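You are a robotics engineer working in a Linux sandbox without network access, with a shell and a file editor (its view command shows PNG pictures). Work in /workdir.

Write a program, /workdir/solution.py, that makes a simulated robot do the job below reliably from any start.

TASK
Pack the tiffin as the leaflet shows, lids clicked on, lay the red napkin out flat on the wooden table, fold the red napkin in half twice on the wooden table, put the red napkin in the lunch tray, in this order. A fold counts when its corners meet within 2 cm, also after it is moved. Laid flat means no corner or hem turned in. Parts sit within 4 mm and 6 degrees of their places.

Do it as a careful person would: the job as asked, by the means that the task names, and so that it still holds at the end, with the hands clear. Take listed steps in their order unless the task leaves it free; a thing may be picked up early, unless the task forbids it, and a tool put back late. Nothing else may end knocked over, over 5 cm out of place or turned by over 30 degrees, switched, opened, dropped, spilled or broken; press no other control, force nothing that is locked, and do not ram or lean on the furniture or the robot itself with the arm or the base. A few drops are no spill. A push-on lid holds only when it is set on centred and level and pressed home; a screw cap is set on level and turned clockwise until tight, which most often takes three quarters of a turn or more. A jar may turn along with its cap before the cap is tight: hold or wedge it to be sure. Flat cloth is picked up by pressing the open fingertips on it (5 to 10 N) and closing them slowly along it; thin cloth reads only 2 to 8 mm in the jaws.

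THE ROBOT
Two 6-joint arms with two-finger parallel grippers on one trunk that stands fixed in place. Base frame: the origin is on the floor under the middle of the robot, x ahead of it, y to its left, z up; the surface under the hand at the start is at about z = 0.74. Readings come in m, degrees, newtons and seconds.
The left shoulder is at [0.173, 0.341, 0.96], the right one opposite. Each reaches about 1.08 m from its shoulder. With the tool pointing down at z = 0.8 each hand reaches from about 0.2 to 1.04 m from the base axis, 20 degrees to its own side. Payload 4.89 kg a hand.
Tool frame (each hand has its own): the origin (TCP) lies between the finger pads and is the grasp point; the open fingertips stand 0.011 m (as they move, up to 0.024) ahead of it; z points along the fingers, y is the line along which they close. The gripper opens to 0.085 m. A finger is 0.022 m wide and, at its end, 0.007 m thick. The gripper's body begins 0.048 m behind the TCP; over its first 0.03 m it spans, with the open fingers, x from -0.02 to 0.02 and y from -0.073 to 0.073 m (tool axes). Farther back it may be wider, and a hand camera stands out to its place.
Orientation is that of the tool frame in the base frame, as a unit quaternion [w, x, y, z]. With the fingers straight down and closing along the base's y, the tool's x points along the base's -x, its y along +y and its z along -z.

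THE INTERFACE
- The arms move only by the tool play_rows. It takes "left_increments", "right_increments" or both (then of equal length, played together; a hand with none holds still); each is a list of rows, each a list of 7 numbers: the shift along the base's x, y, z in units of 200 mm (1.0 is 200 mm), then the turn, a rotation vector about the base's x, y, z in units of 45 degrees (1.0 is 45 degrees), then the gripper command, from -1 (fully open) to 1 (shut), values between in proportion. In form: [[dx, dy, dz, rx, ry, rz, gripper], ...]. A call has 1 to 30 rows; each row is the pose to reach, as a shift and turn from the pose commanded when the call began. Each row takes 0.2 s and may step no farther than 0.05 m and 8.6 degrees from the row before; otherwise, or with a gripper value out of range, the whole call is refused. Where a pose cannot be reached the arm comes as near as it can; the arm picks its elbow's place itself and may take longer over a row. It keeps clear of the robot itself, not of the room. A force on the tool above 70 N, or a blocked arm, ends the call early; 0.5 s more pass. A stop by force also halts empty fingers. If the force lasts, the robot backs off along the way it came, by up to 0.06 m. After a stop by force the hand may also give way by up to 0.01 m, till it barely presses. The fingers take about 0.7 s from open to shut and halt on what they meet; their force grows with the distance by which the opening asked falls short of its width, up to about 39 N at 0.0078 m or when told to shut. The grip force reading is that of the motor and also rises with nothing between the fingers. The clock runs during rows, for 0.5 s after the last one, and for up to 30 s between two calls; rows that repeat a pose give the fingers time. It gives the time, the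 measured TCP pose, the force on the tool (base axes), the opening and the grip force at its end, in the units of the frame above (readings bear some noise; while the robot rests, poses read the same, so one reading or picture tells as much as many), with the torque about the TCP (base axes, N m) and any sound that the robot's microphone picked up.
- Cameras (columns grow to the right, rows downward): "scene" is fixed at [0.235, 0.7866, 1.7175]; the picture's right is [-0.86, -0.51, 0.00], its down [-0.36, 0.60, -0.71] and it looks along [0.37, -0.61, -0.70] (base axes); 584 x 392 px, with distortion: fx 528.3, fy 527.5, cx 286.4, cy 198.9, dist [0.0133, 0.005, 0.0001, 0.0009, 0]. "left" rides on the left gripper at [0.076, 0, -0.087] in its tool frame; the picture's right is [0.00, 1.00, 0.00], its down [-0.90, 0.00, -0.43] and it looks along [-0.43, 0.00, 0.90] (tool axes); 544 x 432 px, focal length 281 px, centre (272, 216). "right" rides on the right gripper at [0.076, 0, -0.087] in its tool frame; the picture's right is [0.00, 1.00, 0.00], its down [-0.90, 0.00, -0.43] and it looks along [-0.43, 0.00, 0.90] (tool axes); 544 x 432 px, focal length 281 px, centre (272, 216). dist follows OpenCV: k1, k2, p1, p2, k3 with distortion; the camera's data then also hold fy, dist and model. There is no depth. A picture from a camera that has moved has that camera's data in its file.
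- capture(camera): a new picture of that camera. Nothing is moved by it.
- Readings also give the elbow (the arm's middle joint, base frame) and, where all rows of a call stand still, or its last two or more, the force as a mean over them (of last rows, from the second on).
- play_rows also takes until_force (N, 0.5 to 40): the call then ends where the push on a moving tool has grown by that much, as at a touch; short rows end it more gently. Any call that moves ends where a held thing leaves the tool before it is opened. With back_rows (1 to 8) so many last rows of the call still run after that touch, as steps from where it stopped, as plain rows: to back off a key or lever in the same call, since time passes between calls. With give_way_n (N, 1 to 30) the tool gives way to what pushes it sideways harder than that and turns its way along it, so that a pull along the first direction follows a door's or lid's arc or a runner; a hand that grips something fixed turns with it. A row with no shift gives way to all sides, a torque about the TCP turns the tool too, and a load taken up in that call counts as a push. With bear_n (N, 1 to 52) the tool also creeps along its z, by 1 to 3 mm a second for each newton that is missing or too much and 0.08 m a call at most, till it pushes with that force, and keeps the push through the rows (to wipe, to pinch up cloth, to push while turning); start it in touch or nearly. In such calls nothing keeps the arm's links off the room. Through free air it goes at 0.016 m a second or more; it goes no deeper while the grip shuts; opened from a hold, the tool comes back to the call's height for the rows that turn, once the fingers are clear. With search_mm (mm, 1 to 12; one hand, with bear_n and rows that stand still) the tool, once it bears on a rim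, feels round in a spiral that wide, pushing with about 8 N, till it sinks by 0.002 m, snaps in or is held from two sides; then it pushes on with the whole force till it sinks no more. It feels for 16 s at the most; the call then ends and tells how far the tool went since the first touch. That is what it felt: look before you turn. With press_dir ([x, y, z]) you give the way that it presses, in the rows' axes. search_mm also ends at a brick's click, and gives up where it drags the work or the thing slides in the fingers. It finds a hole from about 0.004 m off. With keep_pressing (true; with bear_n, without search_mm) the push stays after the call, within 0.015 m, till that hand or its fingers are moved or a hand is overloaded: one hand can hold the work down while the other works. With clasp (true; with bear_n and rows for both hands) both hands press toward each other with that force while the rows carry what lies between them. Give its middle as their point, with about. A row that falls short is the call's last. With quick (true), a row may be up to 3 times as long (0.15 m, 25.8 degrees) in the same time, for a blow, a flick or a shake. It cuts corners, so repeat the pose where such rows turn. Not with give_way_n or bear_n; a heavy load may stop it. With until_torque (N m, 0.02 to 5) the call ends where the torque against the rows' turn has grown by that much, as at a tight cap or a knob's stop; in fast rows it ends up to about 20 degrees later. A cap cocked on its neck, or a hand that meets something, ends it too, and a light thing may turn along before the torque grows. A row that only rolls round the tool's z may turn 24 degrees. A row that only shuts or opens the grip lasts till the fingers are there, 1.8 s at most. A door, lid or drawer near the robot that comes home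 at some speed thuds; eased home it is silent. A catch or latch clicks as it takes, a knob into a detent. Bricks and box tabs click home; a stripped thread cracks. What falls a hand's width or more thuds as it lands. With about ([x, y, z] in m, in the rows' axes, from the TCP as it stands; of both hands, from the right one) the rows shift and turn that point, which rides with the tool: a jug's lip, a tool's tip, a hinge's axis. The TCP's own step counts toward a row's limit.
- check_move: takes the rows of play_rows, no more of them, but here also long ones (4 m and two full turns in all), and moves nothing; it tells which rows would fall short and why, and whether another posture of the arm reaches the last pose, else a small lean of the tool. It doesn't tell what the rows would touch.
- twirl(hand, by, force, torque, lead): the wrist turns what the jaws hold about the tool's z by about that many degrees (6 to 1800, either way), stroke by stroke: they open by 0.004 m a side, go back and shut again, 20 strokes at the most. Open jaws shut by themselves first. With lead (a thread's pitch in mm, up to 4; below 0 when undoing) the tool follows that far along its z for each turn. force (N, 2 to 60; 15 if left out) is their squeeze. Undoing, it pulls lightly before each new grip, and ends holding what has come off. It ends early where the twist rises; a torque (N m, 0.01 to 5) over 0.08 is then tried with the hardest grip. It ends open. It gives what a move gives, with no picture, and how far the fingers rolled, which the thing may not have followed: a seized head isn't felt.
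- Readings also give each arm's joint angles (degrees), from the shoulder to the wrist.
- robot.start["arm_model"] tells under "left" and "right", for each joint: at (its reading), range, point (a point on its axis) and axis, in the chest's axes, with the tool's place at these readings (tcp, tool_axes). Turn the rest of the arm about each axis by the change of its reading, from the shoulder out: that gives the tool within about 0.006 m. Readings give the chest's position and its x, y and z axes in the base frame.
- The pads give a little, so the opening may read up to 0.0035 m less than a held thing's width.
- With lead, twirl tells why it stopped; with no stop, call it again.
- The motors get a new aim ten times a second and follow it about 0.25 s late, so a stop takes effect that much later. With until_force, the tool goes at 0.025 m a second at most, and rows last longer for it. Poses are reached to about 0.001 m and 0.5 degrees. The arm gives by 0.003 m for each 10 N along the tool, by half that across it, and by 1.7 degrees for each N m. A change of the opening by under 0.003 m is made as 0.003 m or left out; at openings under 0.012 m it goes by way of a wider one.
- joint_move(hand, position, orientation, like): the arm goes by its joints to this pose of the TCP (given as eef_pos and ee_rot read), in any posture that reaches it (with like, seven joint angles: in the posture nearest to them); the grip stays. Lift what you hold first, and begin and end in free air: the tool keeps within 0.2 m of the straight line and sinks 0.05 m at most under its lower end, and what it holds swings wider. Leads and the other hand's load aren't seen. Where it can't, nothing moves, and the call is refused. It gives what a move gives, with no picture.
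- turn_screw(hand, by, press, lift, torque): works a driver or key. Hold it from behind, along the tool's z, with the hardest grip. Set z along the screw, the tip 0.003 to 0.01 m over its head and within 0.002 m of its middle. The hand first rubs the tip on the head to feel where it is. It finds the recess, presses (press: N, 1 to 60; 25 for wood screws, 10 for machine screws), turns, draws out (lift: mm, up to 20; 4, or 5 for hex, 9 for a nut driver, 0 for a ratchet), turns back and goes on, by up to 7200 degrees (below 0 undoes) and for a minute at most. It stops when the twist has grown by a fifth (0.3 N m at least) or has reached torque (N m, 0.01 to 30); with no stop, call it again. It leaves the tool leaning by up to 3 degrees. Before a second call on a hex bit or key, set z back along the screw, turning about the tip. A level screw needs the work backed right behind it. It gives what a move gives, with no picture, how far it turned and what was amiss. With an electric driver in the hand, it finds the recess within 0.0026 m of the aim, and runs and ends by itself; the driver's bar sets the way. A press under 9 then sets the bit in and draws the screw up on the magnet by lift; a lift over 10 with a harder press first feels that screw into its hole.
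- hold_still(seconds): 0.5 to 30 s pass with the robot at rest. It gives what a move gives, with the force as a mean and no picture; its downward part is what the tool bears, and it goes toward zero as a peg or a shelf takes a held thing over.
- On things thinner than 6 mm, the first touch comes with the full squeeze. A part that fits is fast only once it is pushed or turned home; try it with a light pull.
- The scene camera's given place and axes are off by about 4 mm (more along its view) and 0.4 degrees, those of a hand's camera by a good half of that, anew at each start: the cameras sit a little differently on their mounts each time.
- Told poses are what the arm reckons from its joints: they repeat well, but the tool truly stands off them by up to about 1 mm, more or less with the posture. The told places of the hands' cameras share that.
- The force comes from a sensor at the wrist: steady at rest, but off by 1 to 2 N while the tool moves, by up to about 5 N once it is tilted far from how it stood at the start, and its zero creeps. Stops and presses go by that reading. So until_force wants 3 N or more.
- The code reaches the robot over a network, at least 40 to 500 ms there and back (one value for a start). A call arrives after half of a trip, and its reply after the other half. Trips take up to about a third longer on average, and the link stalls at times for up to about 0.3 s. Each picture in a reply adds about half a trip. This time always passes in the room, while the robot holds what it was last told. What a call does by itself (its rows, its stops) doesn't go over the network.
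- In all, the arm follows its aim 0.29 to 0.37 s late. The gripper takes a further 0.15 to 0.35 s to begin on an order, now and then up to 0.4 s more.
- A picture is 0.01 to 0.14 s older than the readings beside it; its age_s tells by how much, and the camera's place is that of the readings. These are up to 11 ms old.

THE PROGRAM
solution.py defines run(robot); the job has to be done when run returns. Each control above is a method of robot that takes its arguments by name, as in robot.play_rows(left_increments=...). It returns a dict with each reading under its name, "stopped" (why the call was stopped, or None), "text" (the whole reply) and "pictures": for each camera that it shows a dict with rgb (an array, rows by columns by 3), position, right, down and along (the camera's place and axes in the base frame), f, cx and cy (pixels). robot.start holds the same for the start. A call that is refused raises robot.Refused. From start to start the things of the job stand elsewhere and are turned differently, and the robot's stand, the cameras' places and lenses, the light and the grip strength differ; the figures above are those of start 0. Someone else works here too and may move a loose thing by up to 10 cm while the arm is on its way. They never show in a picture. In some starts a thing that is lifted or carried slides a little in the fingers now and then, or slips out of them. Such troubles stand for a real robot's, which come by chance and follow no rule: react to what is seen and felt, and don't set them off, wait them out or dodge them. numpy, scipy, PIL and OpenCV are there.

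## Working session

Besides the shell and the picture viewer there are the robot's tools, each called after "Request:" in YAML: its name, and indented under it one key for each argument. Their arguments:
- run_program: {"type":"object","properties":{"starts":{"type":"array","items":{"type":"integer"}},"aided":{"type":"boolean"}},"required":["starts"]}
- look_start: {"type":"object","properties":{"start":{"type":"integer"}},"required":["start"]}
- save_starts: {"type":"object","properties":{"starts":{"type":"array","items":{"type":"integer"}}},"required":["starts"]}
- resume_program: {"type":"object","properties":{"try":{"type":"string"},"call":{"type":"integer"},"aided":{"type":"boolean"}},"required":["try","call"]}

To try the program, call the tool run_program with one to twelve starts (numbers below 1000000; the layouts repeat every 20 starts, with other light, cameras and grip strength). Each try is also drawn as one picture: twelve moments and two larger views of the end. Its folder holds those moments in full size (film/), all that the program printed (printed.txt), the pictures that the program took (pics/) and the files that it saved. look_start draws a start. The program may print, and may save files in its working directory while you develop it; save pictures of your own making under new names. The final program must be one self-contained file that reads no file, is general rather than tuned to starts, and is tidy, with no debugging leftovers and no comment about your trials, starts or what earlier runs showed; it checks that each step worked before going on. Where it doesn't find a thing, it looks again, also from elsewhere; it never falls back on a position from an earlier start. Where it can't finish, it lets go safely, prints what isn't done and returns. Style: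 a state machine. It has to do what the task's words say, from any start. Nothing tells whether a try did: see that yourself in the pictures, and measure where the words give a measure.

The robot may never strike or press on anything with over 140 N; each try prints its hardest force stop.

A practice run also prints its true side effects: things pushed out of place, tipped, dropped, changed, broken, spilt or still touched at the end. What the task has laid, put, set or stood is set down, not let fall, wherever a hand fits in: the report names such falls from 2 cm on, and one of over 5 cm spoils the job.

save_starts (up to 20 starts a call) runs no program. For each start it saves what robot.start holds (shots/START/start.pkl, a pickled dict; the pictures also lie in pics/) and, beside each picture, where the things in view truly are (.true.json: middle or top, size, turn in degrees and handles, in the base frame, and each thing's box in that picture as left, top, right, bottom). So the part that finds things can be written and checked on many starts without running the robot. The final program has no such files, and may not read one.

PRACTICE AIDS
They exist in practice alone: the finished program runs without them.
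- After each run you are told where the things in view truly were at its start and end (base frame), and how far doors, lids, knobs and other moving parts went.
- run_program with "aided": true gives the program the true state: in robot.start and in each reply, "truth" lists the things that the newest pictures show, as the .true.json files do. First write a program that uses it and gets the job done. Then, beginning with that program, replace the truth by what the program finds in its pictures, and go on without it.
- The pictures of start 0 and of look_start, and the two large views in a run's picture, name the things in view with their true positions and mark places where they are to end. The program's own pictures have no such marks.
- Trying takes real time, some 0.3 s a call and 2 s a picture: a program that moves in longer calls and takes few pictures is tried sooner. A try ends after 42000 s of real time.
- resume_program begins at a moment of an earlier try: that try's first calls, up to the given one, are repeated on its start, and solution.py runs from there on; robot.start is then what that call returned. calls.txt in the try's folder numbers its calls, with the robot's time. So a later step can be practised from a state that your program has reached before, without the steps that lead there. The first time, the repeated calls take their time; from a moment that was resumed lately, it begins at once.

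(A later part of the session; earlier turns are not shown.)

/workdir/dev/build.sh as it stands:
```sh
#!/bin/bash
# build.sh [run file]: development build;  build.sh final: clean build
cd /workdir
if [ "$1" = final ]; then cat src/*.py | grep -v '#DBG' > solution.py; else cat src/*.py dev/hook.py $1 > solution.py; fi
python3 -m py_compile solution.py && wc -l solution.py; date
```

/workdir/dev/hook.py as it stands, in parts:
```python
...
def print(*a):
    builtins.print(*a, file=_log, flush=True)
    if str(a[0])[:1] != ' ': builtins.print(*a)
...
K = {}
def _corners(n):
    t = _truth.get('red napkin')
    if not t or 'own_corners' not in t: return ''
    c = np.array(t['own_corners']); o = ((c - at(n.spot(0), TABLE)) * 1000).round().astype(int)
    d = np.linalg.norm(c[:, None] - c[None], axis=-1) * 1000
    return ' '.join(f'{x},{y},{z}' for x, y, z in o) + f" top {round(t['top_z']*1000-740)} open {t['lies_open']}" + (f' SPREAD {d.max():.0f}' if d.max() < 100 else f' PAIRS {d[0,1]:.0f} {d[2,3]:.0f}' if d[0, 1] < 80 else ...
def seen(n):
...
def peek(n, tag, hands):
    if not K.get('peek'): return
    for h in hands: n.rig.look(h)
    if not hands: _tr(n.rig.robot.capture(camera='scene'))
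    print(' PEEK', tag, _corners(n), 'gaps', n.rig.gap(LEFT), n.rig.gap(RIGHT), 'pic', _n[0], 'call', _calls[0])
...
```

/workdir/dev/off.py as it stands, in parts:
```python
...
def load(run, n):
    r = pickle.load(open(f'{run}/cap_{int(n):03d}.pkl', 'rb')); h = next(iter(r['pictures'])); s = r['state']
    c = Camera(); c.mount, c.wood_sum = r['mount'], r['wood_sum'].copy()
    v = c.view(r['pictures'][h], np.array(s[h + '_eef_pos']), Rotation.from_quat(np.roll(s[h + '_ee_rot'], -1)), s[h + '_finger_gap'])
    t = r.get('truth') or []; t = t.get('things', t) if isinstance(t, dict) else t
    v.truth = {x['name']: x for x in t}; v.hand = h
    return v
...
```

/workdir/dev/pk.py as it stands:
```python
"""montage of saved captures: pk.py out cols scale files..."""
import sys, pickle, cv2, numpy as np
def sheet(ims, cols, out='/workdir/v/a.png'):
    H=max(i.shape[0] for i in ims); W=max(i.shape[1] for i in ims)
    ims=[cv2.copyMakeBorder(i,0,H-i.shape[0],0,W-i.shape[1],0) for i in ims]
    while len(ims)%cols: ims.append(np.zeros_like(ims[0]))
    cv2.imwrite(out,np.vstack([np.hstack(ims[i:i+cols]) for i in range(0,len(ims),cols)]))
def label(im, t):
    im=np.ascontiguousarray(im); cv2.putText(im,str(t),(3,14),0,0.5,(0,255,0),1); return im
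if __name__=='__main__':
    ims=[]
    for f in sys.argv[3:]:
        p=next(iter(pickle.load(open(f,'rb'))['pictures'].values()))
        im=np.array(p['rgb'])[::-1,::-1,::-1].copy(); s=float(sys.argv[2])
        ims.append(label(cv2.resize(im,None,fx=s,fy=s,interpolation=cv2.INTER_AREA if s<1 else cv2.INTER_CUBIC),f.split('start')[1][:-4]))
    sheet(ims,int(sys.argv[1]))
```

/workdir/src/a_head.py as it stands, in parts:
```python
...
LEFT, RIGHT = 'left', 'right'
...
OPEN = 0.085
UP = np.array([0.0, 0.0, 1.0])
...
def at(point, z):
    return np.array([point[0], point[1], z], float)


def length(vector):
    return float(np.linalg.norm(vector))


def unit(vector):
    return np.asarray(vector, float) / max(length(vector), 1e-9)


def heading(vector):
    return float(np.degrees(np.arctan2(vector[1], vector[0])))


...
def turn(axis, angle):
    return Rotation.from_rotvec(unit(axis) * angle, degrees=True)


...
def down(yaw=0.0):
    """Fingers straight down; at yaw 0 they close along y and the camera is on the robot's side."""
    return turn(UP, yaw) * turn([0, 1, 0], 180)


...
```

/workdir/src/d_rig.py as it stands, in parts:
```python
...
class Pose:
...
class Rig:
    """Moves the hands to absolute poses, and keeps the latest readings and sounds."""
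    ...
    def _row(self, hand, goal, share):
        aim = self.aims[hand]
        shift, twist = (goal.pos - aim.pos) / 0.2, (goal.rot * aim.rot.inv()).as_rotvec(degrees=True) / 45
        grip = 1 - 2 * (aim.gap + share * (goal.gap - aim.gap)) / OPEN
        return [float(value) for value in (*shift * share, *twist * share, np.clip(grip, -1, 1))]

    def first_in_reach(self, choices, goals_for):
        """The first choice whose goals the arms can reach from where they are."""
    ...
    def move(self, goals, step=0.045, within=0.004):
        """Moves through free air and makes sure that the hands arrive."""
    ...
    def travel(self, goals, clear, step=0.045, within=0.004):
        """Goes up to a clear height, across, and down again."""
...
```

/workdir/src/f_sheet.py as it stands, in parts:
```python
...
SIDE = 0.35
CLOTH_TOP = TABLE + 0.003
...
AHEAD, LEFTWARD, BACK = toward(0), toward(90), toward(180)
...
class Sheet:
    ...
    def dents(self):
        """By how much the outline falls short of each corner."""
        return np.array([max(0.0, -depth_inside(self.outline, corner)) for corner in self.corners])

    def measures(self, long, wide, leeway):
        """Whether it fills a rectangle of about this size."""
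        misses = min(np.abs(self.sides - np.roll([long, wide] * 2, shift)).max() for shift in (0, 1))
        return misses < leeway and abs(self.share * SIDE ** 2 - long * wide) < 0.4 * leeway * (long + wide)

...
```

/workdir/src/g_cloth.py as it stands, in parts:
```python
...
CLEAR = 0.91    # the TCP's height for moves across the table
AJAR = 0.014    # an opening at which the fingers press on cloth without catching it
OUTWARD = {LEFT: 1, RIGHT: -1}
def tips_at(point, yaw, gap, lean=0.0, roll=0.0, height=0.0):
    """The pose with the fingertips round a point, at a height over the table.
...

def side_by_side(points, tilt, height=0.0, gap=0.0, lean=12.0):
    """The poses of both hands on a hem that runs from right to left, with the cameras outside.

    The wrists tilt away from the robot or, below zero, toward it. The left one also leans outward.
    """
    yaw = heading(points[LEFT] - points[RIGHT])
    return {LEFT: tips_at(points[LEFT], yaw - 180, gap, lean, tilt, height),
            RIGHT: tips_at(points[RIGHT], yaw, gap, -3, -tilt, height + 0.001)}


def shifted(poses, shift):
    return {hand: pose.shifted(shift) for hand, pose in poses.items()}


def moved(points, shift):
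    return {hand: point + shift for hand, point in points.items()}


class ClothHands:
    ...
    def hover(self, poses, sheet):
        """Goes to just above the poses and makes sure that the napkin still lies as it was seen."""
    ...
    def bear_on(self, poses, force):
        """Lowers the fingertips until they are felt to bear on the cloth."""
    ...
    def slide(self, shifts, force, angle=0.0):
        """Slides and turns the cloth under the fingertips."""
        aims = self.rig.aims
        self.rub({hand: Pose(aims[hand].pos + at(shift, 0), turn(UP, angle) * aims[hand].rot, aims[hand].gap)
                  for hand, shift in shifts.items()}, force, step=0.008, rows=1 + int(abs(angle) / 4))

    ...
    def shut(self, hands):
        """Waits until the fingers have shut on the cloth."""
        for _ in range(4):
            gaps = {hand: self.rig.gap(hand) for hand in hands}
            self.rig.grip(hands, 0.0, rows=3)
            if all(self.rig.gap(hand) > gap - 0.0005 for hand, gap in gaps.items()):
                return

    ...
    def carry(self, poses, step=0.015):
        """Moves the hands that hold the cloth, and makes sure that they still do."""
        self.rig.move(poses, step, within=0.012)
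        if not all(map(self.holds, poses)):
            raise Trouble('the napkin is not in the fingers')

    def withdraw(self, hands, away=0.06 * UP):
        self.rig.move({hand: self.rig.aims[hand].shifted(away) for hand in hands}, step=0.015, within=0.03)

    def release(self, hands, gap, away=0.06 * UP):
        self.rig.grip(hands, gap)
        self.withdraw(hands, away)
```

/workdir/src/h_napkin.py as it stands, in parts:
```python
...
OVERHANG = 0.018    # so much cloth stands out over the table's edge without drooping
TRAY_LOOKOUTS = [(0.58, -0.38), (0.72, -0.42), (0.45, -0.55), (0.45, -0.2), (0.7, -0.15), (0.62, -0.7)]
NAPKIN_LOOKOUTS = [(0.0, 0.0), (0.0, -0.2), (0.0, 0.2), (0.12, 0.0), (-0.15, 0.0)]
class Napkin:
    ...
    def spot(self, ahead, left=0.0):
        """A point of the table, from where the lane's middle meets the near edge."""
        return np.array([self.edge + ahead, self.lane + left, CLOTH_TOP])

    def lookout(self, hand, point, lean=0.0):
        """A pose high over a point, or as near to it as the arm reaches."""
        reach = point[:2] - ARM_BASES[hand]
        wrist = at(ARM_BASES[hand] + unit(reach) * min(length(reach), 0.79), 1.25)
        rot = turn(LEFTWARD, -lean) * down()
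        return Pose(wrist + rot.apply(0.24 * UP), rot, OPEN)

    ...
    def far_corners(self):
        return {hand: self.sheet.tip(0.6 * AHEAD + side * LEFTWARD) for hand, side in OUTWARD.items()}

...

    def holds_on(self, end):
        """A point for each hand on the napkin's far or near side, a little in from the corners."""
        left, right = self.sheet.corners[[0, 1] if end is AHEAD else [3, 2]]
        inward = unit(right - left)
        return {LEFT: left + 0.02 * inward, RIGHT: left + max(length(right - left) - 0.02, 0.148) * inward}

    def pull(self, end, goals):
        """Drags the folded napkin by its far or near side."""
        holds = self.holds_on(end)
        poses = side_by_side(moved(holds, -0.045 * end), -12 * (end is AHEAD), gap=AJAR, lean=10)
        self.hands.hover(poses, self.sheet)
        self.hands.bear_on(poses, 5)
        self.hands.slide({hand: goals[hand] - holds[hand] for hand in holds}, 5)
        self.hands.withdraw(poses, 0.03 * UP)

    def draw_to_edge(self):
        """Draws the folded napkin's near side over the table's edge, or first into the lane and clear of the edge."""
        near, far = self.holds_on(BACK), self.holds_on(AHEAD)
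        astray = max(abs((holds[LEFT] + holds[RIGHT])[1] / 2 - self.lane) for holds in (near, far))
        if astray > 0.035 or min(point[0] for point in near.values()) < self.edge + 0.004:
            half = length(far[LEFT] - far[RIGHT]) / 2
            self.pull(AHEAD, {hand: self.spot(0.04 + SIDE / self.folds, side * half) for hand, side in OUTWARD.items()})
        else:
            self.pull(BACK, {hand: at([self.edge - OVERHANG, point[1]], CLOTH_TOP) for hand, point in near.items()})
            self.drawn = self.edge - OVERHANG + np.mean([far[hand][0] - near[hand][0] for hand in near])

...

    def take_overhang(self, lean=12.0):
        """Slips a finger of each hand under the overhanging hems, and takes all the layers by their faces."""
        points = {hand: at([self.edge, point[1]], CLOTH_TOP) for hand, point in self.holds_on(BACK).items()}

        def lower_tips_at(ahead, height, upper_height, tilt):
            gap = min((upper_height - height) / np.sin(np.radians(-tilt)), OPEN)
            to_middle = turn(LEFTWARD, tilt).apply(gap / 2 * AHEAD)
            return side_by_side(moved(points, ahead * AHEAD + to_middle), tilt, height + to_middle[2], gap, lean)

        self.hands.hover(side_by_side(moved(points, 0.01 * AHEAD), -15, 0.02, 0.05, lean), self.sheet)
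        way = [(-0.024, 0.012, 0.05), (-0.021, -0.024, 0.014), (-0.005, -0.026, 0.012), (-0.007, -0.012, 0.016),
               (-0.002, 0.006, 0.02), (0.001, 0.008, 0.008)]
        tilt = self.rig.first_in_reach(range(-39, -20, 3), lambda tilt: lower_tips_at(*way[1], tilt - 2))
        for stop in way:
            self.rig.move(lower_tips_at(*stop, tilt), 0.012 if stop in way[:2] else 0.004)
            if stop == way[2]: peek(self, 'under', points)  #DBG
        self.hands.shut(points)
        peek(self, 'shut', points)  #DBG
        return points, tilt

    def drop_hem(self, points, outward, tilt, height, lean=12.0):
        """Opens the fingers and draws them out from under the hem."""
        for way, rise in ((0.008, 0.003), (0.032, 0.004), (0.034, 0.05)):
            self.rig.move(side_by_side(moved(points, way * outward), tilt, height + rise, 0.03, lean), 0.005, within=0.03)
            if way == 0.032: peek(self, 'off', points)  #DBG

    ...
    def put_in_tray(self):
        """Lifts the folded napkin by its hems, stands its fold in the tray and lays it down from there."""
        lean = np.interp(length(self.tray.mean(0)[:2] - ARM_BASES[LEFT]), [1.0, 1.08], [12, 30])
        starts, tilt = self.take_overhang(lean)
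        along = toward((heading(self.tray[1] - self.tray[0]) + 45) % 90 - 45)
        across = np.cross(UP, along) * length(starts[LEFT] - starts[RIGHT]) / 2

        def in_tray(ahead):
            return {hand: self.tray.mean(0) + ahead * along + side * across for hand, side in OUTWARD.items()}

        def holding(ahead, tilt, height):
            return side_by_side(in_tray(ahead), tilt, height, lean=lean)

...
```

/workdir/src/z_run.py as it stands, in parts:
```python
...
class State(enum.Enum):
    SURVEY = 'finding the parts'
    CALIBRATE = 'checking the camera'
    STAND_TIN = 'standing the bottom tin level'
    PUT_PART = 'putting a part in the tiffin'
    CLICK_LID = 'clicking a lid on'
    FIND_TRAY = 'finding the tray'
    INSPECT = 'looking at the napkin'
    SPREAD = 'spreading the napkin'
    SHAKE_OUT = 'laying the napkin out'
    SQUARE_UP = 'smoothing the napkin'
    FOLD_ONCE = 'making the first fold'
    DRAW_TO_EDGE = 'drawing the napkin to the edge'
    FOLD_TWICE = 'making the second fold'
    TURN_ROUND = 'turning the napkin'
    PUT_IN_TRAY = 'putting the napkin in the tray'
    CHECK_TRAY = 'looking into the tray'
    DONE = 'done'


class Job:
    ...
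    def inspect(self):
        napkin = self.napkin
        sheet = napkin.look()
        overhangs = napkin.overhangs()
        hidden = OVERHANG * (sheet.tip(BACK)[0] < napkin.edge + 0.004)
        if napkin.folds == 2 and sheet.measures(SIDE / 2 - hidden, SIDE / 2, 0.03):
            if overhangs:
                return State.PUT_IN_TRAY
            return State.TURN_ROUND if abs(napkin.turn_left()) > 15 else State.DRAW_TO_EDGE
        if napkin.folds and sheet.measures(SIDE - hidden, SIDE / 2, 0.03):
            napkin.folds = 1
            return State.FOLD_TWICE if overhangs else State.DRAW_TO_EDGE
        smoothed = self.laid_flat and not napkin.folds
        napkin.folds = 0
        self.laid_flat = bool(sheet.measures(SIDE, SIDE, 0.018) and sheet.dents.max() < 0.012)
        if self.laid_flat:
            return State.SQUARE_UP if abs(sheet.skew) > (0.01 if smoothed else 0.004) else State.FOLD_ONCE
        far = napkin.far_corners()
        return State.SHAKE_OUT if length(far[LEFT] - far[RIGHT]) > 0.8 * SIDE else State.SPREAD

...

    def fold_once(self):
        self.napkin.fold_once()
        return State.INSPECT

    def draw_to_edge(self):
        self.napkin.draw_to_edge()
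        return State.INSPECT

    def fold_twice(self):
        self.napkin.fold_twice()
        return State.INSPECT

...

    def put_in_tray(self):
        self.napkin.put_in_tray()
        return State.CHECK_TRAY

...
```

```bash
cd /workdir; cat dev/f.sh dev/off.py dev/crops.py; ls runs | tail -15; for s in 9 10 37; do echo == $s; grep -E 'SEEN|PEEK|STATE|While|Not done' runs/063_start$s/log.txt | sed -n '/FIND_TRAY/,$p' | cut -c1-260 | head -60; done
```

```text
#!/bin/bash
# f.sh "from-regex" [run]: compact log from the first line that matches
cd /workdir; n=$(ls runs | tail -1 | cut -d_ -f1); for d in $(ls -dv runs/${2:-$n}_*); do echo "== ${d#*_} $(grep -m1 '^ K' $d/log.txt)"; sed -n "/$1/,\$p" $d/log.txt | grep -E "${3:-SEEN|PEEK|^[^ ]}" | sed -e 's/.*| TRUE/ SEEN/' -e 's/ PEEK//' -e 's/ open [0-9.]*//' -e 's/ call / c/' -e 's/ pic / p/' -e 's/gaps //'; done
"""offline access to the program's perception"""
import glob, pickle, re, sys
exec(''.join(l for f in sorted(glob.glob('/workdir/src/*.py')) for l in open(f) if '#DBG' not in l))
np.set_printoptions(precision=1, suppress=True, linewidth=200)
def load(run, n):
    r = pickle.load(open(f'{run}/cap_{int(n):03d}.pkl', 'rb')); h = next(iter(r['pictures'])); s = r['state']
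    c = Camera(); c.mount, c.wood_sum = r['mount'], r['wood_sum'].copy()
    v = c.view(r['pictures'][h], np.array(s[h + '_eef_pos']), Rotation.from_quat(np.roll(s[h + '_ee_rot'], -1)), s[h + '_finger_gap'])
    t = r.get('truth') or []; t = t.get('things', t) if isinstance(t, dict) else t
    v.truth = {x['name']: x for x in t}; v.hand = h
    return v
def runs(n): return sorted(glob.glob(f'/workdir/runs/{n}_*'), key=lambda d: int(d.split('start')[1]))
"""crops.py cols scale x0 y0 x1 y1 caps... (crop in the upright picture)"""
import sys, pickle, cv2, numpy as np
from pk import sheet, label
x0,y0,x1,y1=map(int,sys.argv[3:7]); s=float(sys.argv[2]); ims=[]
for f in sys.argv[7:]:
    p=next(iter(pickle.load(open(f,'rb'))['pictures'].values()))
    im=np.array(p['rgb'])[y0:y1,x0:x1,::-1].copy()
    ims.append(label(cv2.resize(im,None,fx=s,fy=s,interpolation=cv2.INTER_AREA if s<1 else cv2.INTER_CUBIC),f.split('start')[1][:-4]))
sheet(ims,int(sys.argv[1]))
061_start8
061_start9
062_start0
063_start1
063_start10
063_start16
063_start24
063_start25
063_start28
063_start31
063_start32
063_start33
063_start37
063_start39
063_start9
== 9
 STATE FIND_TRAY 5 238.9 call 147
 STATE INSPECT 5 244.0 call 153
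 SEEN 389,89 427,-52 69,-55 66,80 share 0.401 skew -35 sides [145. 358. 135. 323.] dents [0. 8. 1. 0.] | TRUE 400,100,1 393,-80,4 68,-69,1 72,96,2 top 51 open 0.4 DIAG 6 pic 51 call 157
 STATE SPREAD 5 246.9 call 157
 STATE INSPECT 5 265.7 call 166
 SEEN 406,183 402,-181 63,-52 70,67 share 0.656 skew 2 sides [364. 363. 119. 355.] dents [27. 29.  0.  0.] | TRUE 380,178,1 377,-172,2 47,-62,1 63,79,6 top 35 open 0.66 DIAG 8 pic 54 call 171
 STATE SHAKE_OUT 5 271.0 call 171
 PEEK press 380,178,1 377,-172,1 47,-62,1 63,79,6 top 35 open 0.66 DIAG 8 gaps 0.0343 0.0343 pic 57 call 178
 PEEK pinch 388,150,1 385,-146,1 47,-62,1 63,78,6 top 35 open 0.62 DIAG 9 gaps 0.002 0.002 pic 59 call 183
 PEEK down 376,146,1 377,-147,1 24,-188,1 23,164,7 top 16 open 0.93 DIAG 14 gaps 0.002 0.002 pic 61 call 193
 PEEK released 377,173,1 378,-178,1 25,-186,1 24,163,7 top 7 open 0.98 DIAG 11 gaps 0.0416 0.0419 pic 63 call 198
 STATE INSPECT 5 322.3 call 198
 SEEN 372,172 372,-175 24,-180 21,163 share 0.986 skew 8 sides [347. 348. 343. 351.] dents [1. 0. 3. 4.] | TRUE 377,173,1 378,-178,1 25,-186,1 24,163,7 top 7 open 0.98 DIAG 11 pic 65 call 203
 STATE SQUARE_UP 5 327.9 call 203
 PEEK pulled 377,172,1 382,-185,1 24,-187,1 19,168,9 top 9 open 1.0 DIAG -3 gaps 0.0135 0.0139 pic 66 call 211
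 STATE INSPECT 5 343.6 call 213
 SEEN 374,170 377,-181 27,-183 21,166 share 1.004 skew -2 sides [350. 350. 349. 353.] dents [1. 1. 0. 1.] | TRUE 377,171,1 382,-182,1 25,-188,1 21,166,8 top 8 open 1.0 DIAG 1 pic 68 call 218
 STATE FOLD_ONCE 5 348.9 call 218
 PEEK up1 376,2,26 372,1,23 15,-21,35 21,24,31 top 201 open 0.11 PAIRS 5 46 gaps 0.002 0.002 pic 69 call 228
 PEEK down1 375,93,2 370,93,1 11,75,1 17,85,9 top 25 open 0.5 PAIRS 5 14 gaps 0.002 0.002 pic 69 call 233
 STATE INSPECT 5 387.6 call 236
 SEEN 374,92 374,-84 22,-88 16,88 share 0.509 skew -2 sides [176. 352. 176. 358.] dents [1. 0. 3. 4.] | TRUE 375,93,2 370,93,1 12,75,1 18,86,9 top 16 open 0.51 PAIRS 5 15 pic 71 call 241
 STATE DRAW_TO_EDGE 5 392.7 call 241
 STATE INSPECT 5 405.9 call 248
 SEEN 341,79 333,-96 0,-90 0,87 share 0.485 skew 0 sides [175. 333. 177. 340.] dents [2. 0. 1. 0.] | TRUE 341,78,2 337,79,1 -17,77,-11 -16,85,7 top 13 open 0.51 PAIRS 4 20 pic 74 call 253
 PEEK drawn 0.1
 STATE FOLD_TWICE 5 412.0 call 253
 PEEK choice -39
 PEEK under 341,78,2 337,79,1 -13,77,-11 -15,85,8 top 13 open 0.51 PAIRS 4 21 gaps 0.0604 0.0604 pic 77 call 262
 PEEK shut 338,75,1 335,76,1 -9,74,25 -8,83,24 top 25 open 0.5 PAIRS 3 9 gaps 0.002 0.0023 pic 79 call 268
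 PEEK lift2 338,75,1 335,76,1 18,73,68 19,82,67 top 68 open 0.46 PAIRS 3 9 gaps 0.002 0.0023 pic 81 call 271
 PEEK choice 15
 PEEK off 337,76,1 335,76,1 348,69,5 348,76,1 top 19 open 0.25 SPREAD 15 gaps 0.03 0.0304 pic 83 call 280
 STATE INSPECT 5 445.6 call 281
 SEEN 346,76 346,-100 168,-98 171,79 share 0.254 skew -1 sides [176. 178. 177. 175.] dents [1. 9. 0. 0.] | TRUE 337,76,1 335,76,1 348,69,5 348,76,1 top 19 open 0.25 SPREAD 15 pic 85 call 286
 STATE TURN_ROUND 5 451.7 call 286
 STATE INSPECT 5 480.4 call 297
 SEEN 227,90 230,-85 50,-90 50,85 share 0.256 skew 4 sides [175. 181. 175. 178.] dents [ 1.  2.  2. 10.] | TRUE 60,-89,1 63,-90,1 49,-83,5 49,-89,1 top 20 open 0.27 SPREAD 16 pic 88 call 302
 STATE DRAW_TO_EDGE 5 487.0 call 302
 STATE INSPECT 5 499.2 call 309
 SEEN 161,88 161,-88 0,-88 0,86 share 0.230 skew 2 sides [176. 161. 173. 161.] dents [1. 0. 0. 0.] | TRUE -7,-89,1 -4,-90,0 -18,-83,5 -18,-89,0 top 18 open 0.27 SPREAD 16 pic 91 call 314
 PEEK drawn 0.1
 STATE PUT_IN_TRAY 5 505.1 call 314
 PEEK choice -39
 PEEK under -7,-89,1 -4,-90,0 -18,-83,5 -18,-89,0 top 18 open 0.27 SPREAD 16 gaps 0.0604 0.0604 pic 94 call 323
 PEEK shut -2,-89,13 -4,-88,7 -10,-82,25 -10,-88,24 top 28 open 0.25 SPREAD 20 gaps 0.0026 0.0026 pic 96 call 329
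 PEEK lift3 27,-88,75 -5,-60,1 19,-82,87 19,-87,85 top 90 open 0.21 SPREAD 92 gaps 0.0026 0.0023 pic 98 call 332
 PEEK choice (0.08, -25)
 PEEK trayshift [-27.   0.   0.]
 PEEK choice (0.08, -25)
 PEEK trayshift [27.  0.  0.]
 PEEK choice (0.08, -25)
 PEEK trayshift [-27.   0.   0.]
 PEEK choice -20
 PEEK off 91,-400,4 179,-242,4 80,-396,7 80,-400,4 top 22 open 0.25 DIAG -174 gaps 0.0297 0.0297 pic 106 call 356
 STATE CHECK_TRAY 5 551.0 call 358
 SEEN 260,-223 257,-400 85,-397 79,-230 share 0.247 skew 1 sides [177. 172. 168. 181.] dents [5. 9. 0. 3.] | TRUE 91,-400,5 179,-242,5 80,-396,7 80,-400,5 top 22 open 0.25 DIAG -175 pic 107 call 361
== 10
 STATE FIND_TRAY 5 317.5 call 160
 STATE INSPECT 5 325.3 call 166
 SEEN 387,90 426,-46 69,-55 66,85 share 0.401 skew -33 sides [142. 357. 140. 322.] dents [0. 6. 1. 1.] | TRUE 402,101,1 395,-79,4 70,-68,1 74,97,2 top 51 open 0.4 DIAG 6 pic 54 call 170
 STATE SPREAD 5 330.5 call 170
 STATE INSPECT 5 350.2 call 178
 SEEN 410,183 395,-183 61,-57 75,72 share 0.669 skew 14 sides [367. 356. 130. 353.] dents [29. 15.  0.  0.] | TRUE 387,175,1 381,-176,10 49,-66,1 66,76,6 top 34 open 0.68 DIAG 12 pic 57 call 183
 STATE SHAKE_OUT 5 358.3 call 183
 PEEK press 387,175,1 382,-178,1 49,-66,1 66,76,6 top 34 open 0.68 DIAG 10 gaps 0.034 0.0344 pic 60 call 190
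 PEEK pinch 394,148,3 382,-149,1 52,-71,1 65,75,6 top 35 open 0.62 DIAG 18 gaps 0.002 0.0024 pic 62 call 195
 PEEK down 381,143,1 366,-145,1 33,-186,1 28,166,8 top 20 open 0.91 DIAG 20 gaps 0.002 0.0024 pic 64 call 205
 PEEK released 380,174,1 370,-178,1 32,-186,1 28,166,7 top 10 open 0.97 DIAG 16 gaps 0.0416 0.0416 pic 66 call 210
 STATE INSPECT 5 415.7 call 210
 SEEN 375,173 367,-171 25,-176 22,168 share 0.976 skew 11 sides [344. 342. 344. 352.] dents [1. 1. 7. 4.] | TRUE 380,174,1 370,-178,1 32,-186,1 28,166,7 top 10 open 0.97 DIAG 16 pic 68 call 215
 STATE SQUARE_UP 5 424.9 call 215
 PEEK pulled 380,171,1 381,-183,2 29,-184,1 24,171,11 top 11 open 1.0 DIAG -4 gaps 0.0136 0.0136 pic 69 call 222
 STATE INSPECT 5 441.7 call 224
 SEEN 374,172 374,-177 25,-175 21,172 share 0.994 skew -5 sides [348. 348. 346. 352.] dents [2. 2. 3. 1.] | TRUE 380,171,1 379,-181,1 29,-184,1 24,170,10 top 10 open 1.0 DIAG -0 pic 71 call 229
 STATE FOLD_ONCE 5 449.9 call 229
 PEEK up1 385,-4,34 360,-19,9 10,-14,28 30,13,28 top 198 open 0.1 PAIRS 38 34 gaps 0.002 0.0016 pic 72 call 239
 PEEK down1 386,83,1 351,95,1 11,88,1 30,89,11 top 23 open 0.52 PAIRS 37 21 gaps 0.002 0.0016 pic 72 call 244
 STATE INSPECT 5 497.1 call 247
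 SEEN 382,117 375,-67 22,-81 12,89 share 0.517 skew 16 sides [184. 353. 171. 372.] dents [30.  0.  8.  2.] | TRUE 385,83,1 351,95,1 11,88,1 30,89,11 top 15 open 0.52 PAIRS 36 21 pic 74 call 252
 STATE DRAW_TO_EDGE 5 503.3 call 252
 STATE INSPECT 5 517.4 call 259
 SEEN 351,101 337,-84 0,-79 0,91 share 0.494 skew 14 sides [186. 337. 170. 351.] dents [26.  0.  0.  0.] | TRUE 354,67,1 321,81,0 -16,90,-9 -1,91,9 top 14 open 0.52 PAIRS 36 23 pic 77 call 264
 PEEK drawn 0.8
 STATE FOLD_TWICE 5 524.6 call 264
 PEEK choice -39
 PEEK under 354,67,1 321,81,0 -14,91,-9 -1,91,9 top 14 open 0.52 PAIRS 36 22 gaps 0.0604 0.0604 pic 80 call 273
 PEEK shut 352,66,1 320,80,0 -9,87,25 2,91,13 top 25 open 0.51 PAIRS 35 17 gaps 0.002 0.002 pic 82 call 279
 PEEK lift2 352,66,1 320,80,0 19,89,70 27,93,56 top 70 open 0.47 PAIRS 35 17 gaps 0.002 0.002 pic 84 call 282
 PEEK choice 10
 PEEK off 367,61,1 334,82,1 358,100,4 344,104,1 top 22 open 0.27 SPREAD 49 gaps 0.03 0.03 pic 86 call 292
 STATE INSPECT 5 567.6 call 293
 SEEN 362,101 340,-94 169,-61 183,112 share 0.267 skew -6 sides [196. 174. 174. 180.] dents [8. 9. 1. 0.] | TRUE 367,61,1 334,82,1 358,100,4 344,104,1 top 22 open 0.27 SPREAD 49 pic 88 call 298
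 STATE TURN_ROUND 5 575.0 call 298
 STATE INSPECT 5 606.8 call 309
 SEEN 221,88 230,-84 38,-98 47,99 share 0.273 skew 2 sides [173. 192. 197. 174.] dents [ 0.  0. 15.  6.] | TRUE 40,-61,1 76,-78,1 55,-98,3 69,-101,1 top 22 open 0.27 SPREAD 49 pic 91 call 314
 STATE DRAW_TO_EDGE 5 614.5 call 314
 STATE INSPECT 5 629.2 call 321
 SEEN 156,96 172,-77 0,-100 0,96 share 0.249 skew 6 sides [174. 174. 196. 155.] dents [0. 0. 4. 0.] | TRUE -16,-63,-4 19,-78,1 -1,-99,3 13,-101,1 top 21 open 0.27 SPREAD 48 pic 94 call 326
 PEEK drawn -0.6
 STATE PUT_IN_TRAY 5 636.5 call 326
 PEEK choice -39
 PEEK under -16,-63,-4 19,-78,1 -1,-99,3 13,-101,1 top 21 open 0.27 SPREAD 48 gaps 0.0604 0.0604 pic 97 call 335
 PEEK shut -18,-62,1 19,-78,1 0,-99,4 13,-101,1 top 29 open 0.27 SPREAD 50 gaps 0.002 0.0 pic 99 call 341
While putting the napkin in the tray: the napkin is not in the fingers
 STATE INSPECT 5 673.7 call 346
 SEEN 188,93 150,-78 -4,-51 10,147 share 0.257 skew -26 sides [175. 156. 198. 186.] dents [ 0.  0.  4. 18.] | TRUE -25,-6,-7 4,-33,1 -20,-46,5 -8,-53,0 top 17 open 0.27 SPREAD 50 pic 101 call 350
 STATE DRAW_TO_EDGE 5 679.4 call 350
 STATE INSPECT 5 693.8 call 357
 SEEN 217,97 215,-76 20,-80 45,117 share 0.274 skew 7 sides [173. 195. 198. 173.] dents [ 0.  0. 22.  5.] | TRUE 25,-42,2 61,-62,1 42,-80,6 54,-84,1 top 17 open 0.28 SPREAD 51 pic 104 call 362
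 STATE DRAW_TO_EDGE 5 701.4 call 362
 STATE INSPECT 5 715.7 call 369
 SEEN 161,110 177,-62 0,-85 0,112 share 0.256 skew 5 sides [173. 178. 197. 160.] dents [0. 0. 3. 0.] | TRUE -13,-47,-5 22,-63,1 5,-84,7 17,-86,1 top 16 open 0.27 SPREAD 50 pic 107 call 374
 PEEK drawn 3.1
 STATE PUT_IN_TRAY 5 722.9 call 374
 PEEK choice -39
 PEEK under -13,-47,-5 22,-63,1 5,-84,7 17,-86,1 top 16 open 0.27 SPREAD 50 gaps 0.0608 0.0608 pic 110 call 383
 PEEK shut -14,-46,-4 22,-63,1 5,-83,6 17,-86,1 top 23 open 0.27 SPREAD 51 gaps 0.002 0.0 pic 112 call 389
== 37
 STATE FIND_TRAY 5 235.2 call 133
 STATE INSPECT 5 240.8 call 139
 SEEN 387,87 429,-52 69,-61 67,78 share 0.403 skew -34 sides [145. 360. 139. 321.] dents [0. 9. 2. 0.] | TRUE 402,97,1 395,-83,4 70,-72,1 74,93,2 top 51 open 0.4 DIAG 6 pic 48 call 143
 STATE SPREAD 5 244.3 call 143
 STATE INSPECT 5 260.3 call 151
 SEEN 391,179 421,-189 63,-51 75,68 share 0.654 skew -30 sides [370. 384. 120. 335.] dents [11. 45.  0.  0.] | TRUE 385,175,1 377,-175,8 50,-63,1 66,75,7 top 34 open 0.66 DIAG 12 pic 51 call 156
 STATE SHAKE_OUT 5 266.0 call 156
 PEEK press 386,175,1 377,-176,1 50,-63,1 66,75,7 top 34 open 0.66 DIAG 12 gaps 0.0347 0.0339 pic 54 call 163
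 PEEK pinch 391,150,1 384,-150,1 50,-63,1 65,74,7 top 34 open 0.62 DIAG 12 gaps 0.002 0.0035 pic 56 call 168
 PEEK down 380,145,1 375,-146,1 22,-180,1 29,172,7 top 15 open 0.93 DIAG 14 gaps 0.002 0.002 pic 58 call 178
 PEEK released 380,174,1 376,-176,1 22,-178,1 28,172,7 top 7 open 0.97 DIAG 10 gaps 0.0421 0.0425 pic 60 call 183
 STATE INSPECT 5 315.1 call 183
 SEEN 373,174 371,-172 22,-170 22,174 share 0.985 skew 0 sides [346. 349. 344. 351.] dents [1. 0. 4. 4.] | TRUE 380,174,1 376,-176,1 22,-178,1 28,172,7 top 7 open 0.97 DIAG 10 pic 62 call 188
 STATE FOLD_ONCE 5 321.4 call 188
 PEEK up1 397,12,71 369,12,39 19,-15,29 46,11,30 top 201 open 0.14 PAIRS 43 37 gaps 0.002 0.0016 pic 63 call 199
While making the first fold: the napkin is not in the fingers
 STATE INSPECT 5 361.5 call 204
 SEEN 323,111 258,2 0,102 0,183 share 0.253 skew 7 sides [127. 277.  81. 330.] dents [11. 13. 14.  0.] | TRUE 310,67,1 284,57,1 -31,166,-19 6,203,2 top 63 open 0.27 PAIRS 28 56 pic 65 call 208
 STATE SPREAD 5 366.8 call 208
 STATE INSPECT 5 385.9 call 216
 SEEN 429,-76 367,-189 74,-13 128,49 share 0.284 skew 23 sides [129. 342.  82. 326.] dents [ 0. 19. 48.  3.] | TRUE 429,-100,1 387,-126,1 95,36,1 141,67,2 top 57 open 0.29 PAIRS 49 55 pic 68 call 221
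 STATE SPREAD 5 393.4 call 221
```

```bash
cd /workdir; ls; ls dev shots; python3 - <<'E'
import json,glob
for s in range(20):
    f=sorted(glob.glob(f'shots/{s}/pics/*scene*.true.json'))
    if not f: f=sorted(glob.glob(f'shots/{s}/*scene*.true.json'))
    t=json.load(open(f[0])); t=t.get('things',t) if isinstance(t,dict) else t
    if s==0:
        for x in t: print({k:v for k,v in x.items() if k in('name','centre','size','turn','top')})
E
for s in $(seq 0 39); do f=$(ls runs/*_start$s/log.txt 2>/dev/null | tail -1); [ -n "$f" ] && echo $s $((s%20)) $(grep -o 'lane .*' $f | head -1); done | sort -k2n | awk '{printf "%s %s lane %.3f edge %.3f\n",$1,$2,$4,$6}'
```

```text
__pycache__
dev
pics
runs
shots
solution.py
src
start0
v
dev:
_r.py
base.py
build.sh
caps.py
crop.py
crops.py
data.py
e1.py
e2.py
e3.py
e4.py
e5.py
f.sh
h_carryover.py
hook.py
keys.txt
kin.py
lab.py
last.sh
mont.py
mounts.pkl
off.py
pics.sh
pk.py
res.py
s.sh
sol.py
src_059
t.py
t1.py
t2.py
t3.py
t4.py
t5.py
t6.py
x.py
x_lab.py

shots:
0
1
10
11
12
13
14
15
16
17
18
19
2
3
4
5
6
7
8
9
{'name': 'bottom tiffin tin', 'centre': [0.676, 0.269, 0.771], 'size': [0.104, 0.104, 0.046]}
{'name': 'mini mayo tub', 'centre': [0.575, 0.343, 0.762], 'size': [0.044, 0.044, 0.028]}
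{'name': 'cooling ring', 'centre': [0.681, 0.401, 0.758], 'size': [0.094, 0.094, 0.021]}
{'name': 'cutlet tin', 'centre': [0.814, 0.269, 0.773], 'size': [0.104, 0.104, 0.05]}
{'name': 'white tub lid', 'centre': [0.556, 0.26, 0.755], 'size': [0.052, 0.052, 0.014]}
{'name': 'tiffin lid', 'centre': [0.814, 0.399, 0.765], 'size': [0.104, 0.104, 0.034]}
{'name': 'red napkin', 'centre': [0.734, 0.007, 0.754]}
{'name': 'wooden table', 'top': [0.892, 0.005, 0.74], 'size': [0.94, 0.773]}
{'name': 'lunch tray', 'top': [0.665, -0.324, 0.744], 'size': [0.237, 0.262]}
{'name': 'lunch tray', 'centre': [0.665, -0.324, 0.749], 'size': [0.245, 0.27, 0.018]}
0 0 lane 0.000 edge 0.000
1 1 lane -0.155 edge 0.402
2 2 lane -0.108 edge 0.451
23 3 lane 0.000 edge 0.000
3 3 lane -0.107 edge 0.401
24 4 lane -0.112 edge 0.551
4 4 lane -0.111 edge 0.551
25 5 lane -0.002 edge 0.551
5 5 lane -0.003 edge 0.551
26 6 lane 0.000 edge 0.000
6 6 lane -0.059 edge 0.452
7 7 lane -0.103 edge 0.450
28 8 lane -0.109 edge 0.450
8 8 lane -0.106 edge 0.451
29 9 lane 0.000 edge 0.000
9 9 lane 0.041 edge 0.351
10 10 lane -0.010 edge 0.499
30 10 lane 0.000 edge 0.000
11 11 lane -0.062 edge 0.401
31 11 lane -0.063 edge 0.399
32 12 lane 0.046 edge 0.451
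33 13 lane -0.056 edge 0.399
14 14 lane -0.007 edge 0.501
35 15 lane 0.000 edge 0.000
16 16 lane -0.110 edge 0.500
36 16 lane 0.000 edge 0.000
37 17 lane -0.006 edge 0.499
39 19 lane -0.109 edge 0.401
```

```bash
cd /workdir; cp -r src dev/src_063; cat > dev/probe.py <<'E'
def setup(i): pass
def run(robot):
    rig = Rig(robot)
    rig.move({LEFT: Pose(np.array([0.55, 0.2, 1.0]), down(90), 0.06), RIGHT: Pose(np.array([0.55, -0.2, 1.0]), down(90), 0.06)})
    def poses(edge, lane, tilt, ll, lr, far=False):
        if far: gap, off, h = 0.0, 0.345 * AHEAD, 0.06
        else:
            gap = min(0.038 / np.sin(np.radians(-tilt)), OPEN); m = turn(LEFTWARD, tilt).apply(gap / 2 * AHEAD); off, h = -0.021 * AHEAD + m, -0.024 + m[2]
        return {hand: tips_at(np.array([edge, lane + s * 0.155, 0]) + off, 90, gap, -l, -tilt, h) for hand, s, l in ((LEFT, 1, ll), (RIGHT, -1, lr))}
    def ok(goals):
        rows = {hand + '_increments': [rig._row(hand, goal, share) for share in (0.5, 1)] for hand, goal in goals.items()}
        t = robot.check_move(**rows)['text']
        return 'fall short' not in t
    for edge, lane in ((0.40, -0.155), (0.40, -0.108), (0.40, -0.06), (0.45, -0.108), (0.35, 0.041), (0.35, -0.06), (0.35, -0.155), (0.45, 0.046), (0.55, -0.11), (0.55, 0.0)):
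        out = []
        for ll, lr in ((0, 0), (0, 10), (0, 20), (0, 30), (-10, 0), (-10, 10)):
            t = next((t for t in (-41, -36, -31, -26) if ok(poses(edge, lane, t, ll, lr))), None)
            f = next((t for t in (15, 5, -5, -15) if ok(poses(edge, lane, t, ll, lr, True))), None) if edge > 0.44 else ''
            out.append(f'{ll},{lr}: {t}/{f}')
        print(edge, lane, ' | '.join(out))
E
dev/build.sh dev/probe.py
```

```text
1773 solution.py
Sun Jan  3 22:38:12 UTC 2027
```

Request:
run_program:
  starts: [0]
  aided: true

```text
start 0: the program ran to its end; ended at 14 s after 148 calls; force stops 0; side effects: none; picture: runs/064_start0/film.png
truly, at the start (base frame, m): bottom tiffin tin middle [0.676, 0.269, 0.771], turned -90.0 degrees; mini mayo tub middle [0.575, 0.343, 0.762], turned 104.0 degrees; cooling ring middle [0.681, 0.401, 0.758], turned -90.0 degrees; cutlet tin middle [0.814, 0.269, 0.773], turned -90.0 degrees; white tub lid middle [0.556, 0.26, 0.755], turned -48.0 degrees; tiffin lid middle [0.814, 0.399, 0.765], turned -90.0 degrees; red napkin middle [0.734, 0.007, 0.754], its own corners [[0.901, 0.091, 0.741], [0.894, -0.089, 0.744], [0.569, -0.078, 0.741], [0.573, 0.087, 0.742]], 40% lying open; wooden table top [0.892, 0.005, 0.74], turned -90.0 degrees; lunch tray top [0.665, -0.324, 0.744], turned -89.0 degrees; lunch tray middle [0.665, -0.324, 0.749], turned -89.0 degrees
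truly, at the end (base frame, m): bottom tiffin tin middle [0.676, 0.269, 0.771], turned -90.0 degrees; mini mayo tub middle [0.575, 0.343, 0.762], turned 104.0 degrees; cooling ring middle [0.681, 0.401, 0.758], turned -90.0 degrees; cutlet tin middle [0.814, 0.269, 0.773], turned -90.0 degrees; white tub lid middle [0.556, 0.26, 0.755], turned -48.0 degrees; tiffin lid middle [0.814, 0.399, 0.765], turned -90.0 degrees; red napkin middle [0.734, 0.007, 0.754], its own corners [[0.901, 0.091, 0.741], [0.894, -0.089, 0.744], [0.569, -0.078, 0.741], [0.573, 0.087, 0.742]], 40% lying open; wooden table top [0.892, 0.005, 0.74], turned -90.0 degrees; lunch tray top [0.665, -0.324, 0.744], turned -89.0 degrees; lunch tray middle [0.665, -0.324, 0.749], turned -89.0 degrees; tiffin board middle [0.706, 0.333, 0.744], turned -90.0 degrees
0.4 -0.155 0,0: -26/ | 0,10: -31/ | 0,20: -36/ | 0,30: -41/ | -10,0: -26/ | -10,10: -31/
0.4 -0.108 0,0: -31/ | 0,10: -36/ | 0,20: -41/ | 0,30: -41/ | -10,0: -31/ | -10,10: -36/
0.4 -0.06 0,0: -36/ | 0,10: -41/ | 0,20: -41/ | 0,30: -41/ | -10,0: -36/ | -10,10: -41/
0.45 -0.108 0,0: -41/15 | 0,10: -41/15 | 0,20: -41/15 | 0,30: -41/15 | -10,0: -41/15 | -10,10: -41/15
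0.35 0.041 0,0: -36/ | 0,10: -36/ | 0,20: -36/ | 0,30: -36/ | -10,0: -41/ | -10,10: -41/
0.35 -0.06 0,0: -31/ | 0,10: -41/ | 0,20: -41/ | 0,30: -41/ | -10,0: -31/ | -10,10: -41/
0.35 -0.155 0,0: None/ | 0,10: None/ | 0,20: -26/ | 0,30: -36/ | -10,0: None/ | -10,10: None/
0.45 0.046 0,0: -41/15 | 0,10: -41/15 | 0,20: -41/15 | 0,30: -41/15 | -10,0: -41/15 | -10,10: -41/15
0.55 -0.11 0,0: -41/-5 | 0,10: -41/-5 | 0,20: -41/-5 | 0,30: -41/-5 | -10,0: -41/-5 | -10,10: -41/-5
0.55 0.0 0,0: -41/5 | 0,10: -41/5 | 0,20: -41/-5 | 0,30: -41/-5 | -10,0: -41/5 | -10,10: -41/5
```

```bash
cd /workdir; python3 - <<'E'
import re
def sub(f, a, b):
    s = open(f).read(); assert s.count(a) == 1, (f, a, s.count(a)); open(f, 'w').write(s.replace(a, b))
def between(f, a, b, new):
    s = open(f).read(); i = s.index(a); j = s.index(b, i); open(f, 'w').write(s[:i] + new + s[j:])
open('dev/ed.py','w').write('''def sub(f, a, b):
    f = '/workdir/src/' + f + '.py' if '/' not in f else f
    s = open(f).read(); assert s.count(a) == 1, (f, a, s.count(a)); open(f, 'w').write(s.replace(a, b))
def between(f, a, b, new):
    f = '/workdir/src/' + f + '.py' if '/' not in f else f
    s = open(f).read(); i = s.index(a); j = s.index(b, i); open(f, 'w').write(s[:i] + new + s[j:])
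''')
between('src/g_cloth.py', 'def side_by_side', 'def shifted', '''def side_by_side(points, tilt, height=0.0, gap=0.0, lean=12.0):
    """The poses of both hands on a hem that runs from right to left.

    The wrists tilt away from the robot or, below zero, toward it, and one of them leans to the left.
    Hands that are close together turn their cameras outside; otherwise the left one keeps it away from the tiffin.
    """
    yaw = heading(points[LEFT] - points[RIGHT])
    if length(points[LEFT] - points[RIGHT]) < 0.7 * SIDE:
        return {LEFT: tips_at(points[LEFT], yaw - 180, gap, lean, tilt, height),
                RIGHT: tips_at(points[RIGHT], yaw, gap, -3, -tilt, height + 0.001)}
    return {LEFT: tips_at(points[LEFT], yaw, gap, -min(lean, 0), -tilt, height),
            RIGHT: tips_at(points[RIGHT], yaw, gap, -max(lean, 0), -tilt, height)}


''')
f = 'src/h_napkin.py'
between(f, '    def fold_once', '    def holds_on', '')
sub(f, '"""Drags the folded napkin by its far or near side."""', '"""Drags the napkin by its far or near side."""')
sub(f, "Draws the folded napkin's near", "Draws the napkin's near")
sub(f, '0.04 + SIDE / self.folds,', '0.04 + SIZES[self.folds][0],')
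sub(f, "TRAY_LOOKOUTS = [", "SIZES = [(SIDE, SIDE), (SIDE, SIDE / 2), (SIDE / 2, SIDE / 2)]    # of the napkin, by its number of folds\nTRAY_LOOKOUTS = [")
between(f, '    def take_overhang', '    def drop_hem', '''    def take_overhang(self, leans):
        """Slips a finger of each hand under the overhanging hems, and takes all the layers by their faces."""
        points = {hand: at([self.edge, point[1]], CLOTH_TOP) for hand, point in self.holds_on(BACK).items()}

        def lower_tips_at(ahead, height, upper_height, tilt, lean):
            gap = min((upper_height - height) / np.sin(np.radians(-tilt)), OPEN)
            to_middle = turn(LEFTWARD, tilt).apply(gap / 2 * AHEAD)
            return side_by_side(moved(points, ahead * AHEAD + to_middle), tilt, height + to_middle[2], gap, lean)

        self.hands.hover(side_by_side(moved(points, 0.01 * AHEAD), -15, 0.02, 0.05, leans[0]), self.sheet)
        way = [(-0.024, 0.012, 0.05), (-0.021, -0.024, 0.014), (-0.005, -0.026, 0.012), (-0.007, -0.012, 0.016),
               (-0.002, 0.006, 0.02), (0.001, 0.008, 0.008)]
        tilt, lean = self.rig.first_in_reach(itertools.product(range(-39, -20, 3), leans),
                                             lambda choice: lower_tips_at(*way[1], choice[0] - 2, choice[1]))
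        for stop in way:
            self.rig.move(lower_tips_at(*stop, tilt, lean), 0.012 if stop in way[:2] else 0.004)
            if stop == way[2]: peek(self, 'under', points)  #DBG
        self.hands.shut(points)
        peek(self, 'shut', points)  #DBG
        return points, tilt, lean

''')
sub(f, 'def drop_hem(self, points, outward, tilt, height, lean=12.0):', 'def drop_hem(self, points, outward, tilt, height, lean):')
between(f, '    def fold_twice', '    def put_in_tray', '''    def fold(self):
        """Carries the napkin's near side over to its far side."""
        far = self.holds_on(AHEAD)
        starts, _, lean = self.take_overhang([12] if self.folds else [0, 10, -10, 20, -20, 30, -30])
        across = unit(far[RIGHT] - far[LEFT])
        along = np.cross(UP, across)
        end = far[LEFT] - (OVERHANG + (0.007 if self.folds else 0.003)) * along
        ends = {LEFT: end, RIGHT: end + length(starts[LEFT] - starts[RIGHT]) * across}

        def between(share, tilt, height):
            points = {hand: starts[hand] + share * (ends[hand] - starts[hand]) for hand in starts}
            return side_by_side(points, tilt, height, lean=lean)

        for way in ((0.08, -27, 0.05), (0.3, -15, 0.11), (0.55, -5, 0.125)):
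            self.hands.carry(between(*way))
            if way[0] == 0.08: peek(self, 'lift2', starts)  #DBG
        tilt = self.rig.first_in_reach(range(15, -25, -5), lambda tilt: between(1.1, tilt, 0.06))
        self.hands.carry(between(0.85, tilt, 0.075))
        self.hands.carry(between(1.0, tilt, 0.014), 0.01)
        peek(self, 'land', starts)  #DBG
        self.folds, self.facing = self.folds + 1, heading(along)
        self.drop_hem(ends, along, tilt, 0.014, lean)

    def turn_due(self):
        """The turn that would make an end of the halved napkin, or the hems of the quartered one, face the robot."""
        far_left, far_right, _, near_left = self.sheet.corners
        long_way = heading(max(far_left - near_left, far_left - far_right, key=length))
        if self.folds == 1:
            return (45 - long_way) % 180 - 45
        self.facing += (long_way - self.facing + 45) % 90 - 45
        return -180 - self.facing

    def turn_round(self):
        """Slides the folded napkin round under one hand."""
        angle = self.turn_due()
        if self.folds == 1 and K.get('two'): return self.turn_two(angle)  #DBG
        poses = {RIGHT: tips_at(self.sheet.centre, -angle / 2 if self.folds == 2 else K.get('yaw', 0), 0.08)}
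        self.rig.travel({LEFT: self.lookout(LEFT, self.spot(0.1, 0.35))}, CLEAR, within=0.1)
        self.hands.hover(poses, self.sheet)
        self.hands.bear_on(poses, 6)
        self.hands.slide({RIGHT: self.spot(0.011 + length(SIZES[self.folds]) / 2) - self.sheet.centre}, 6)
        for _ in range(2):
            self.hands.slide({RIGHT: 0 * UP}, 6, angle / 2)
            self.facing += angle / 2
        self.hands.release(poses, 0.08)

    def turn_two(self, angle):  #DBG
        centre = self.sheet.centre  #DBG
        arms = {hand: turn(UP, 90 - angle).apply(side * (0.135 * LEFTWARD - K['two'] * AHEAD)) for hand, side in OUTWARD.items()}  #DBG
        poses = {hand: tips_at(centre + arms[hand], 90 - angle, AJAR) for hand in arms}  #DBG
        self.hands.hover(poses, self.sheet)  #DBG
        self.hands.bear_on(poses, 5)  #DBG
        for _ in range(6):  #DBG
            after = {hand: turn(UP, angle / 6).apply(arm) for hand, arm in arms.items()}  #DBG
            self.hands.slide({hand: after[hand] - arms[hand] + (self.spot(0.195) - centre) / 6 for hand in arms}, 5, angle / 6)  #DBG
            arms = after  #DBG
        self.hands.withdraw(poses)  #DBG

    # -- putting it in the tray

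''')
sub(f, '''        starts, tilt = self.take_overhang(lean)
''', '''        starts, tilt, _ = self.take_overhang([lean])
''')
z = 'src/z_run.py'
sub(z, """    FOLD_ONCE = 'making the first fold'
""", '')
sub(z, "FOLD_TWICE = 'making the second fold'", "FOLD = 'folding the napkin'")
between(z, '        if napkin.folds == 2 and sheet.measures', '        far = napkin.far_corners()', '''        while napkin.folds and not sheet.measures(SIZES[napkin.folds][0] - hidden, SIDE / 2, 0.03):
            napkin.folds -= 1
        if napkin.folds:
            if overhangs:
                return State.PUT_IN_TRAY if napkin.folds == 2 else State.FOLD
            return State.TURN_ROUND if abs(napkin.turn_due()) > 15 else State.DRAW_TO_EDGE
        smoothed = self.laid_flat
        self.laid_flat = bool(sheet.measures(SIDE - hidden, SIDE, 0.018) and sheet.dents.max() < 0.012)
        if self.laid_flat:
            if overhangs:
                return State.FOLD
            return State.SQUARE_UP if abs(sheet.skew) > (0.01 if smoothed else 0.004) and not hidden else State.DRAW_TO_EDGE
''')
between(z, '    def fold_once', '    def draw_to_edge', '')
sub(z, '''    def fold_twice(self):
        self.napkin.fold_twice()''', '''    def fold(self):
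        self.napkin.fold()''')
E
cat > dev/x.py <<'E'
def setup(i):
    K.update(peek=1, napkin_only=1, limit=dict(SPREAD=1, SHAKE_OUT=2, DRAW_TO_EDGE=5, SQUARE_UP=3, FOLD=2, TURN_ROUND=3, PUT_IN_TRAY=1))
    if i in (1, 4, 6, 9): K.update(two=0.035)
    if i in (7, 10): K.update(two=0.001)
    if i in (2, 12): K.update(yaw=-45)
    print(' K', {k: v for k, v in K.items() if k not in ('limit', 'peek', 'napkin_only')})
E
python3 - <<'E'
s=open('/workdir/dev/hook.py').read()
s=s.replace("f' PAIRS {d[0,1]:.0f} {d[2,3]:.0f}' if d[0, 1] < 80","f' PAIRS {d[0,3]:.0f} {d[1,2]:.0f}' if d[0, 3] < 80")
open('/workdir/dev/hook.py','w').write(s)
E
dev/build.sh dev/x.py
```

```text
1754 solution.py
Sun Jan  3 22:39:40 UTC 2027
```

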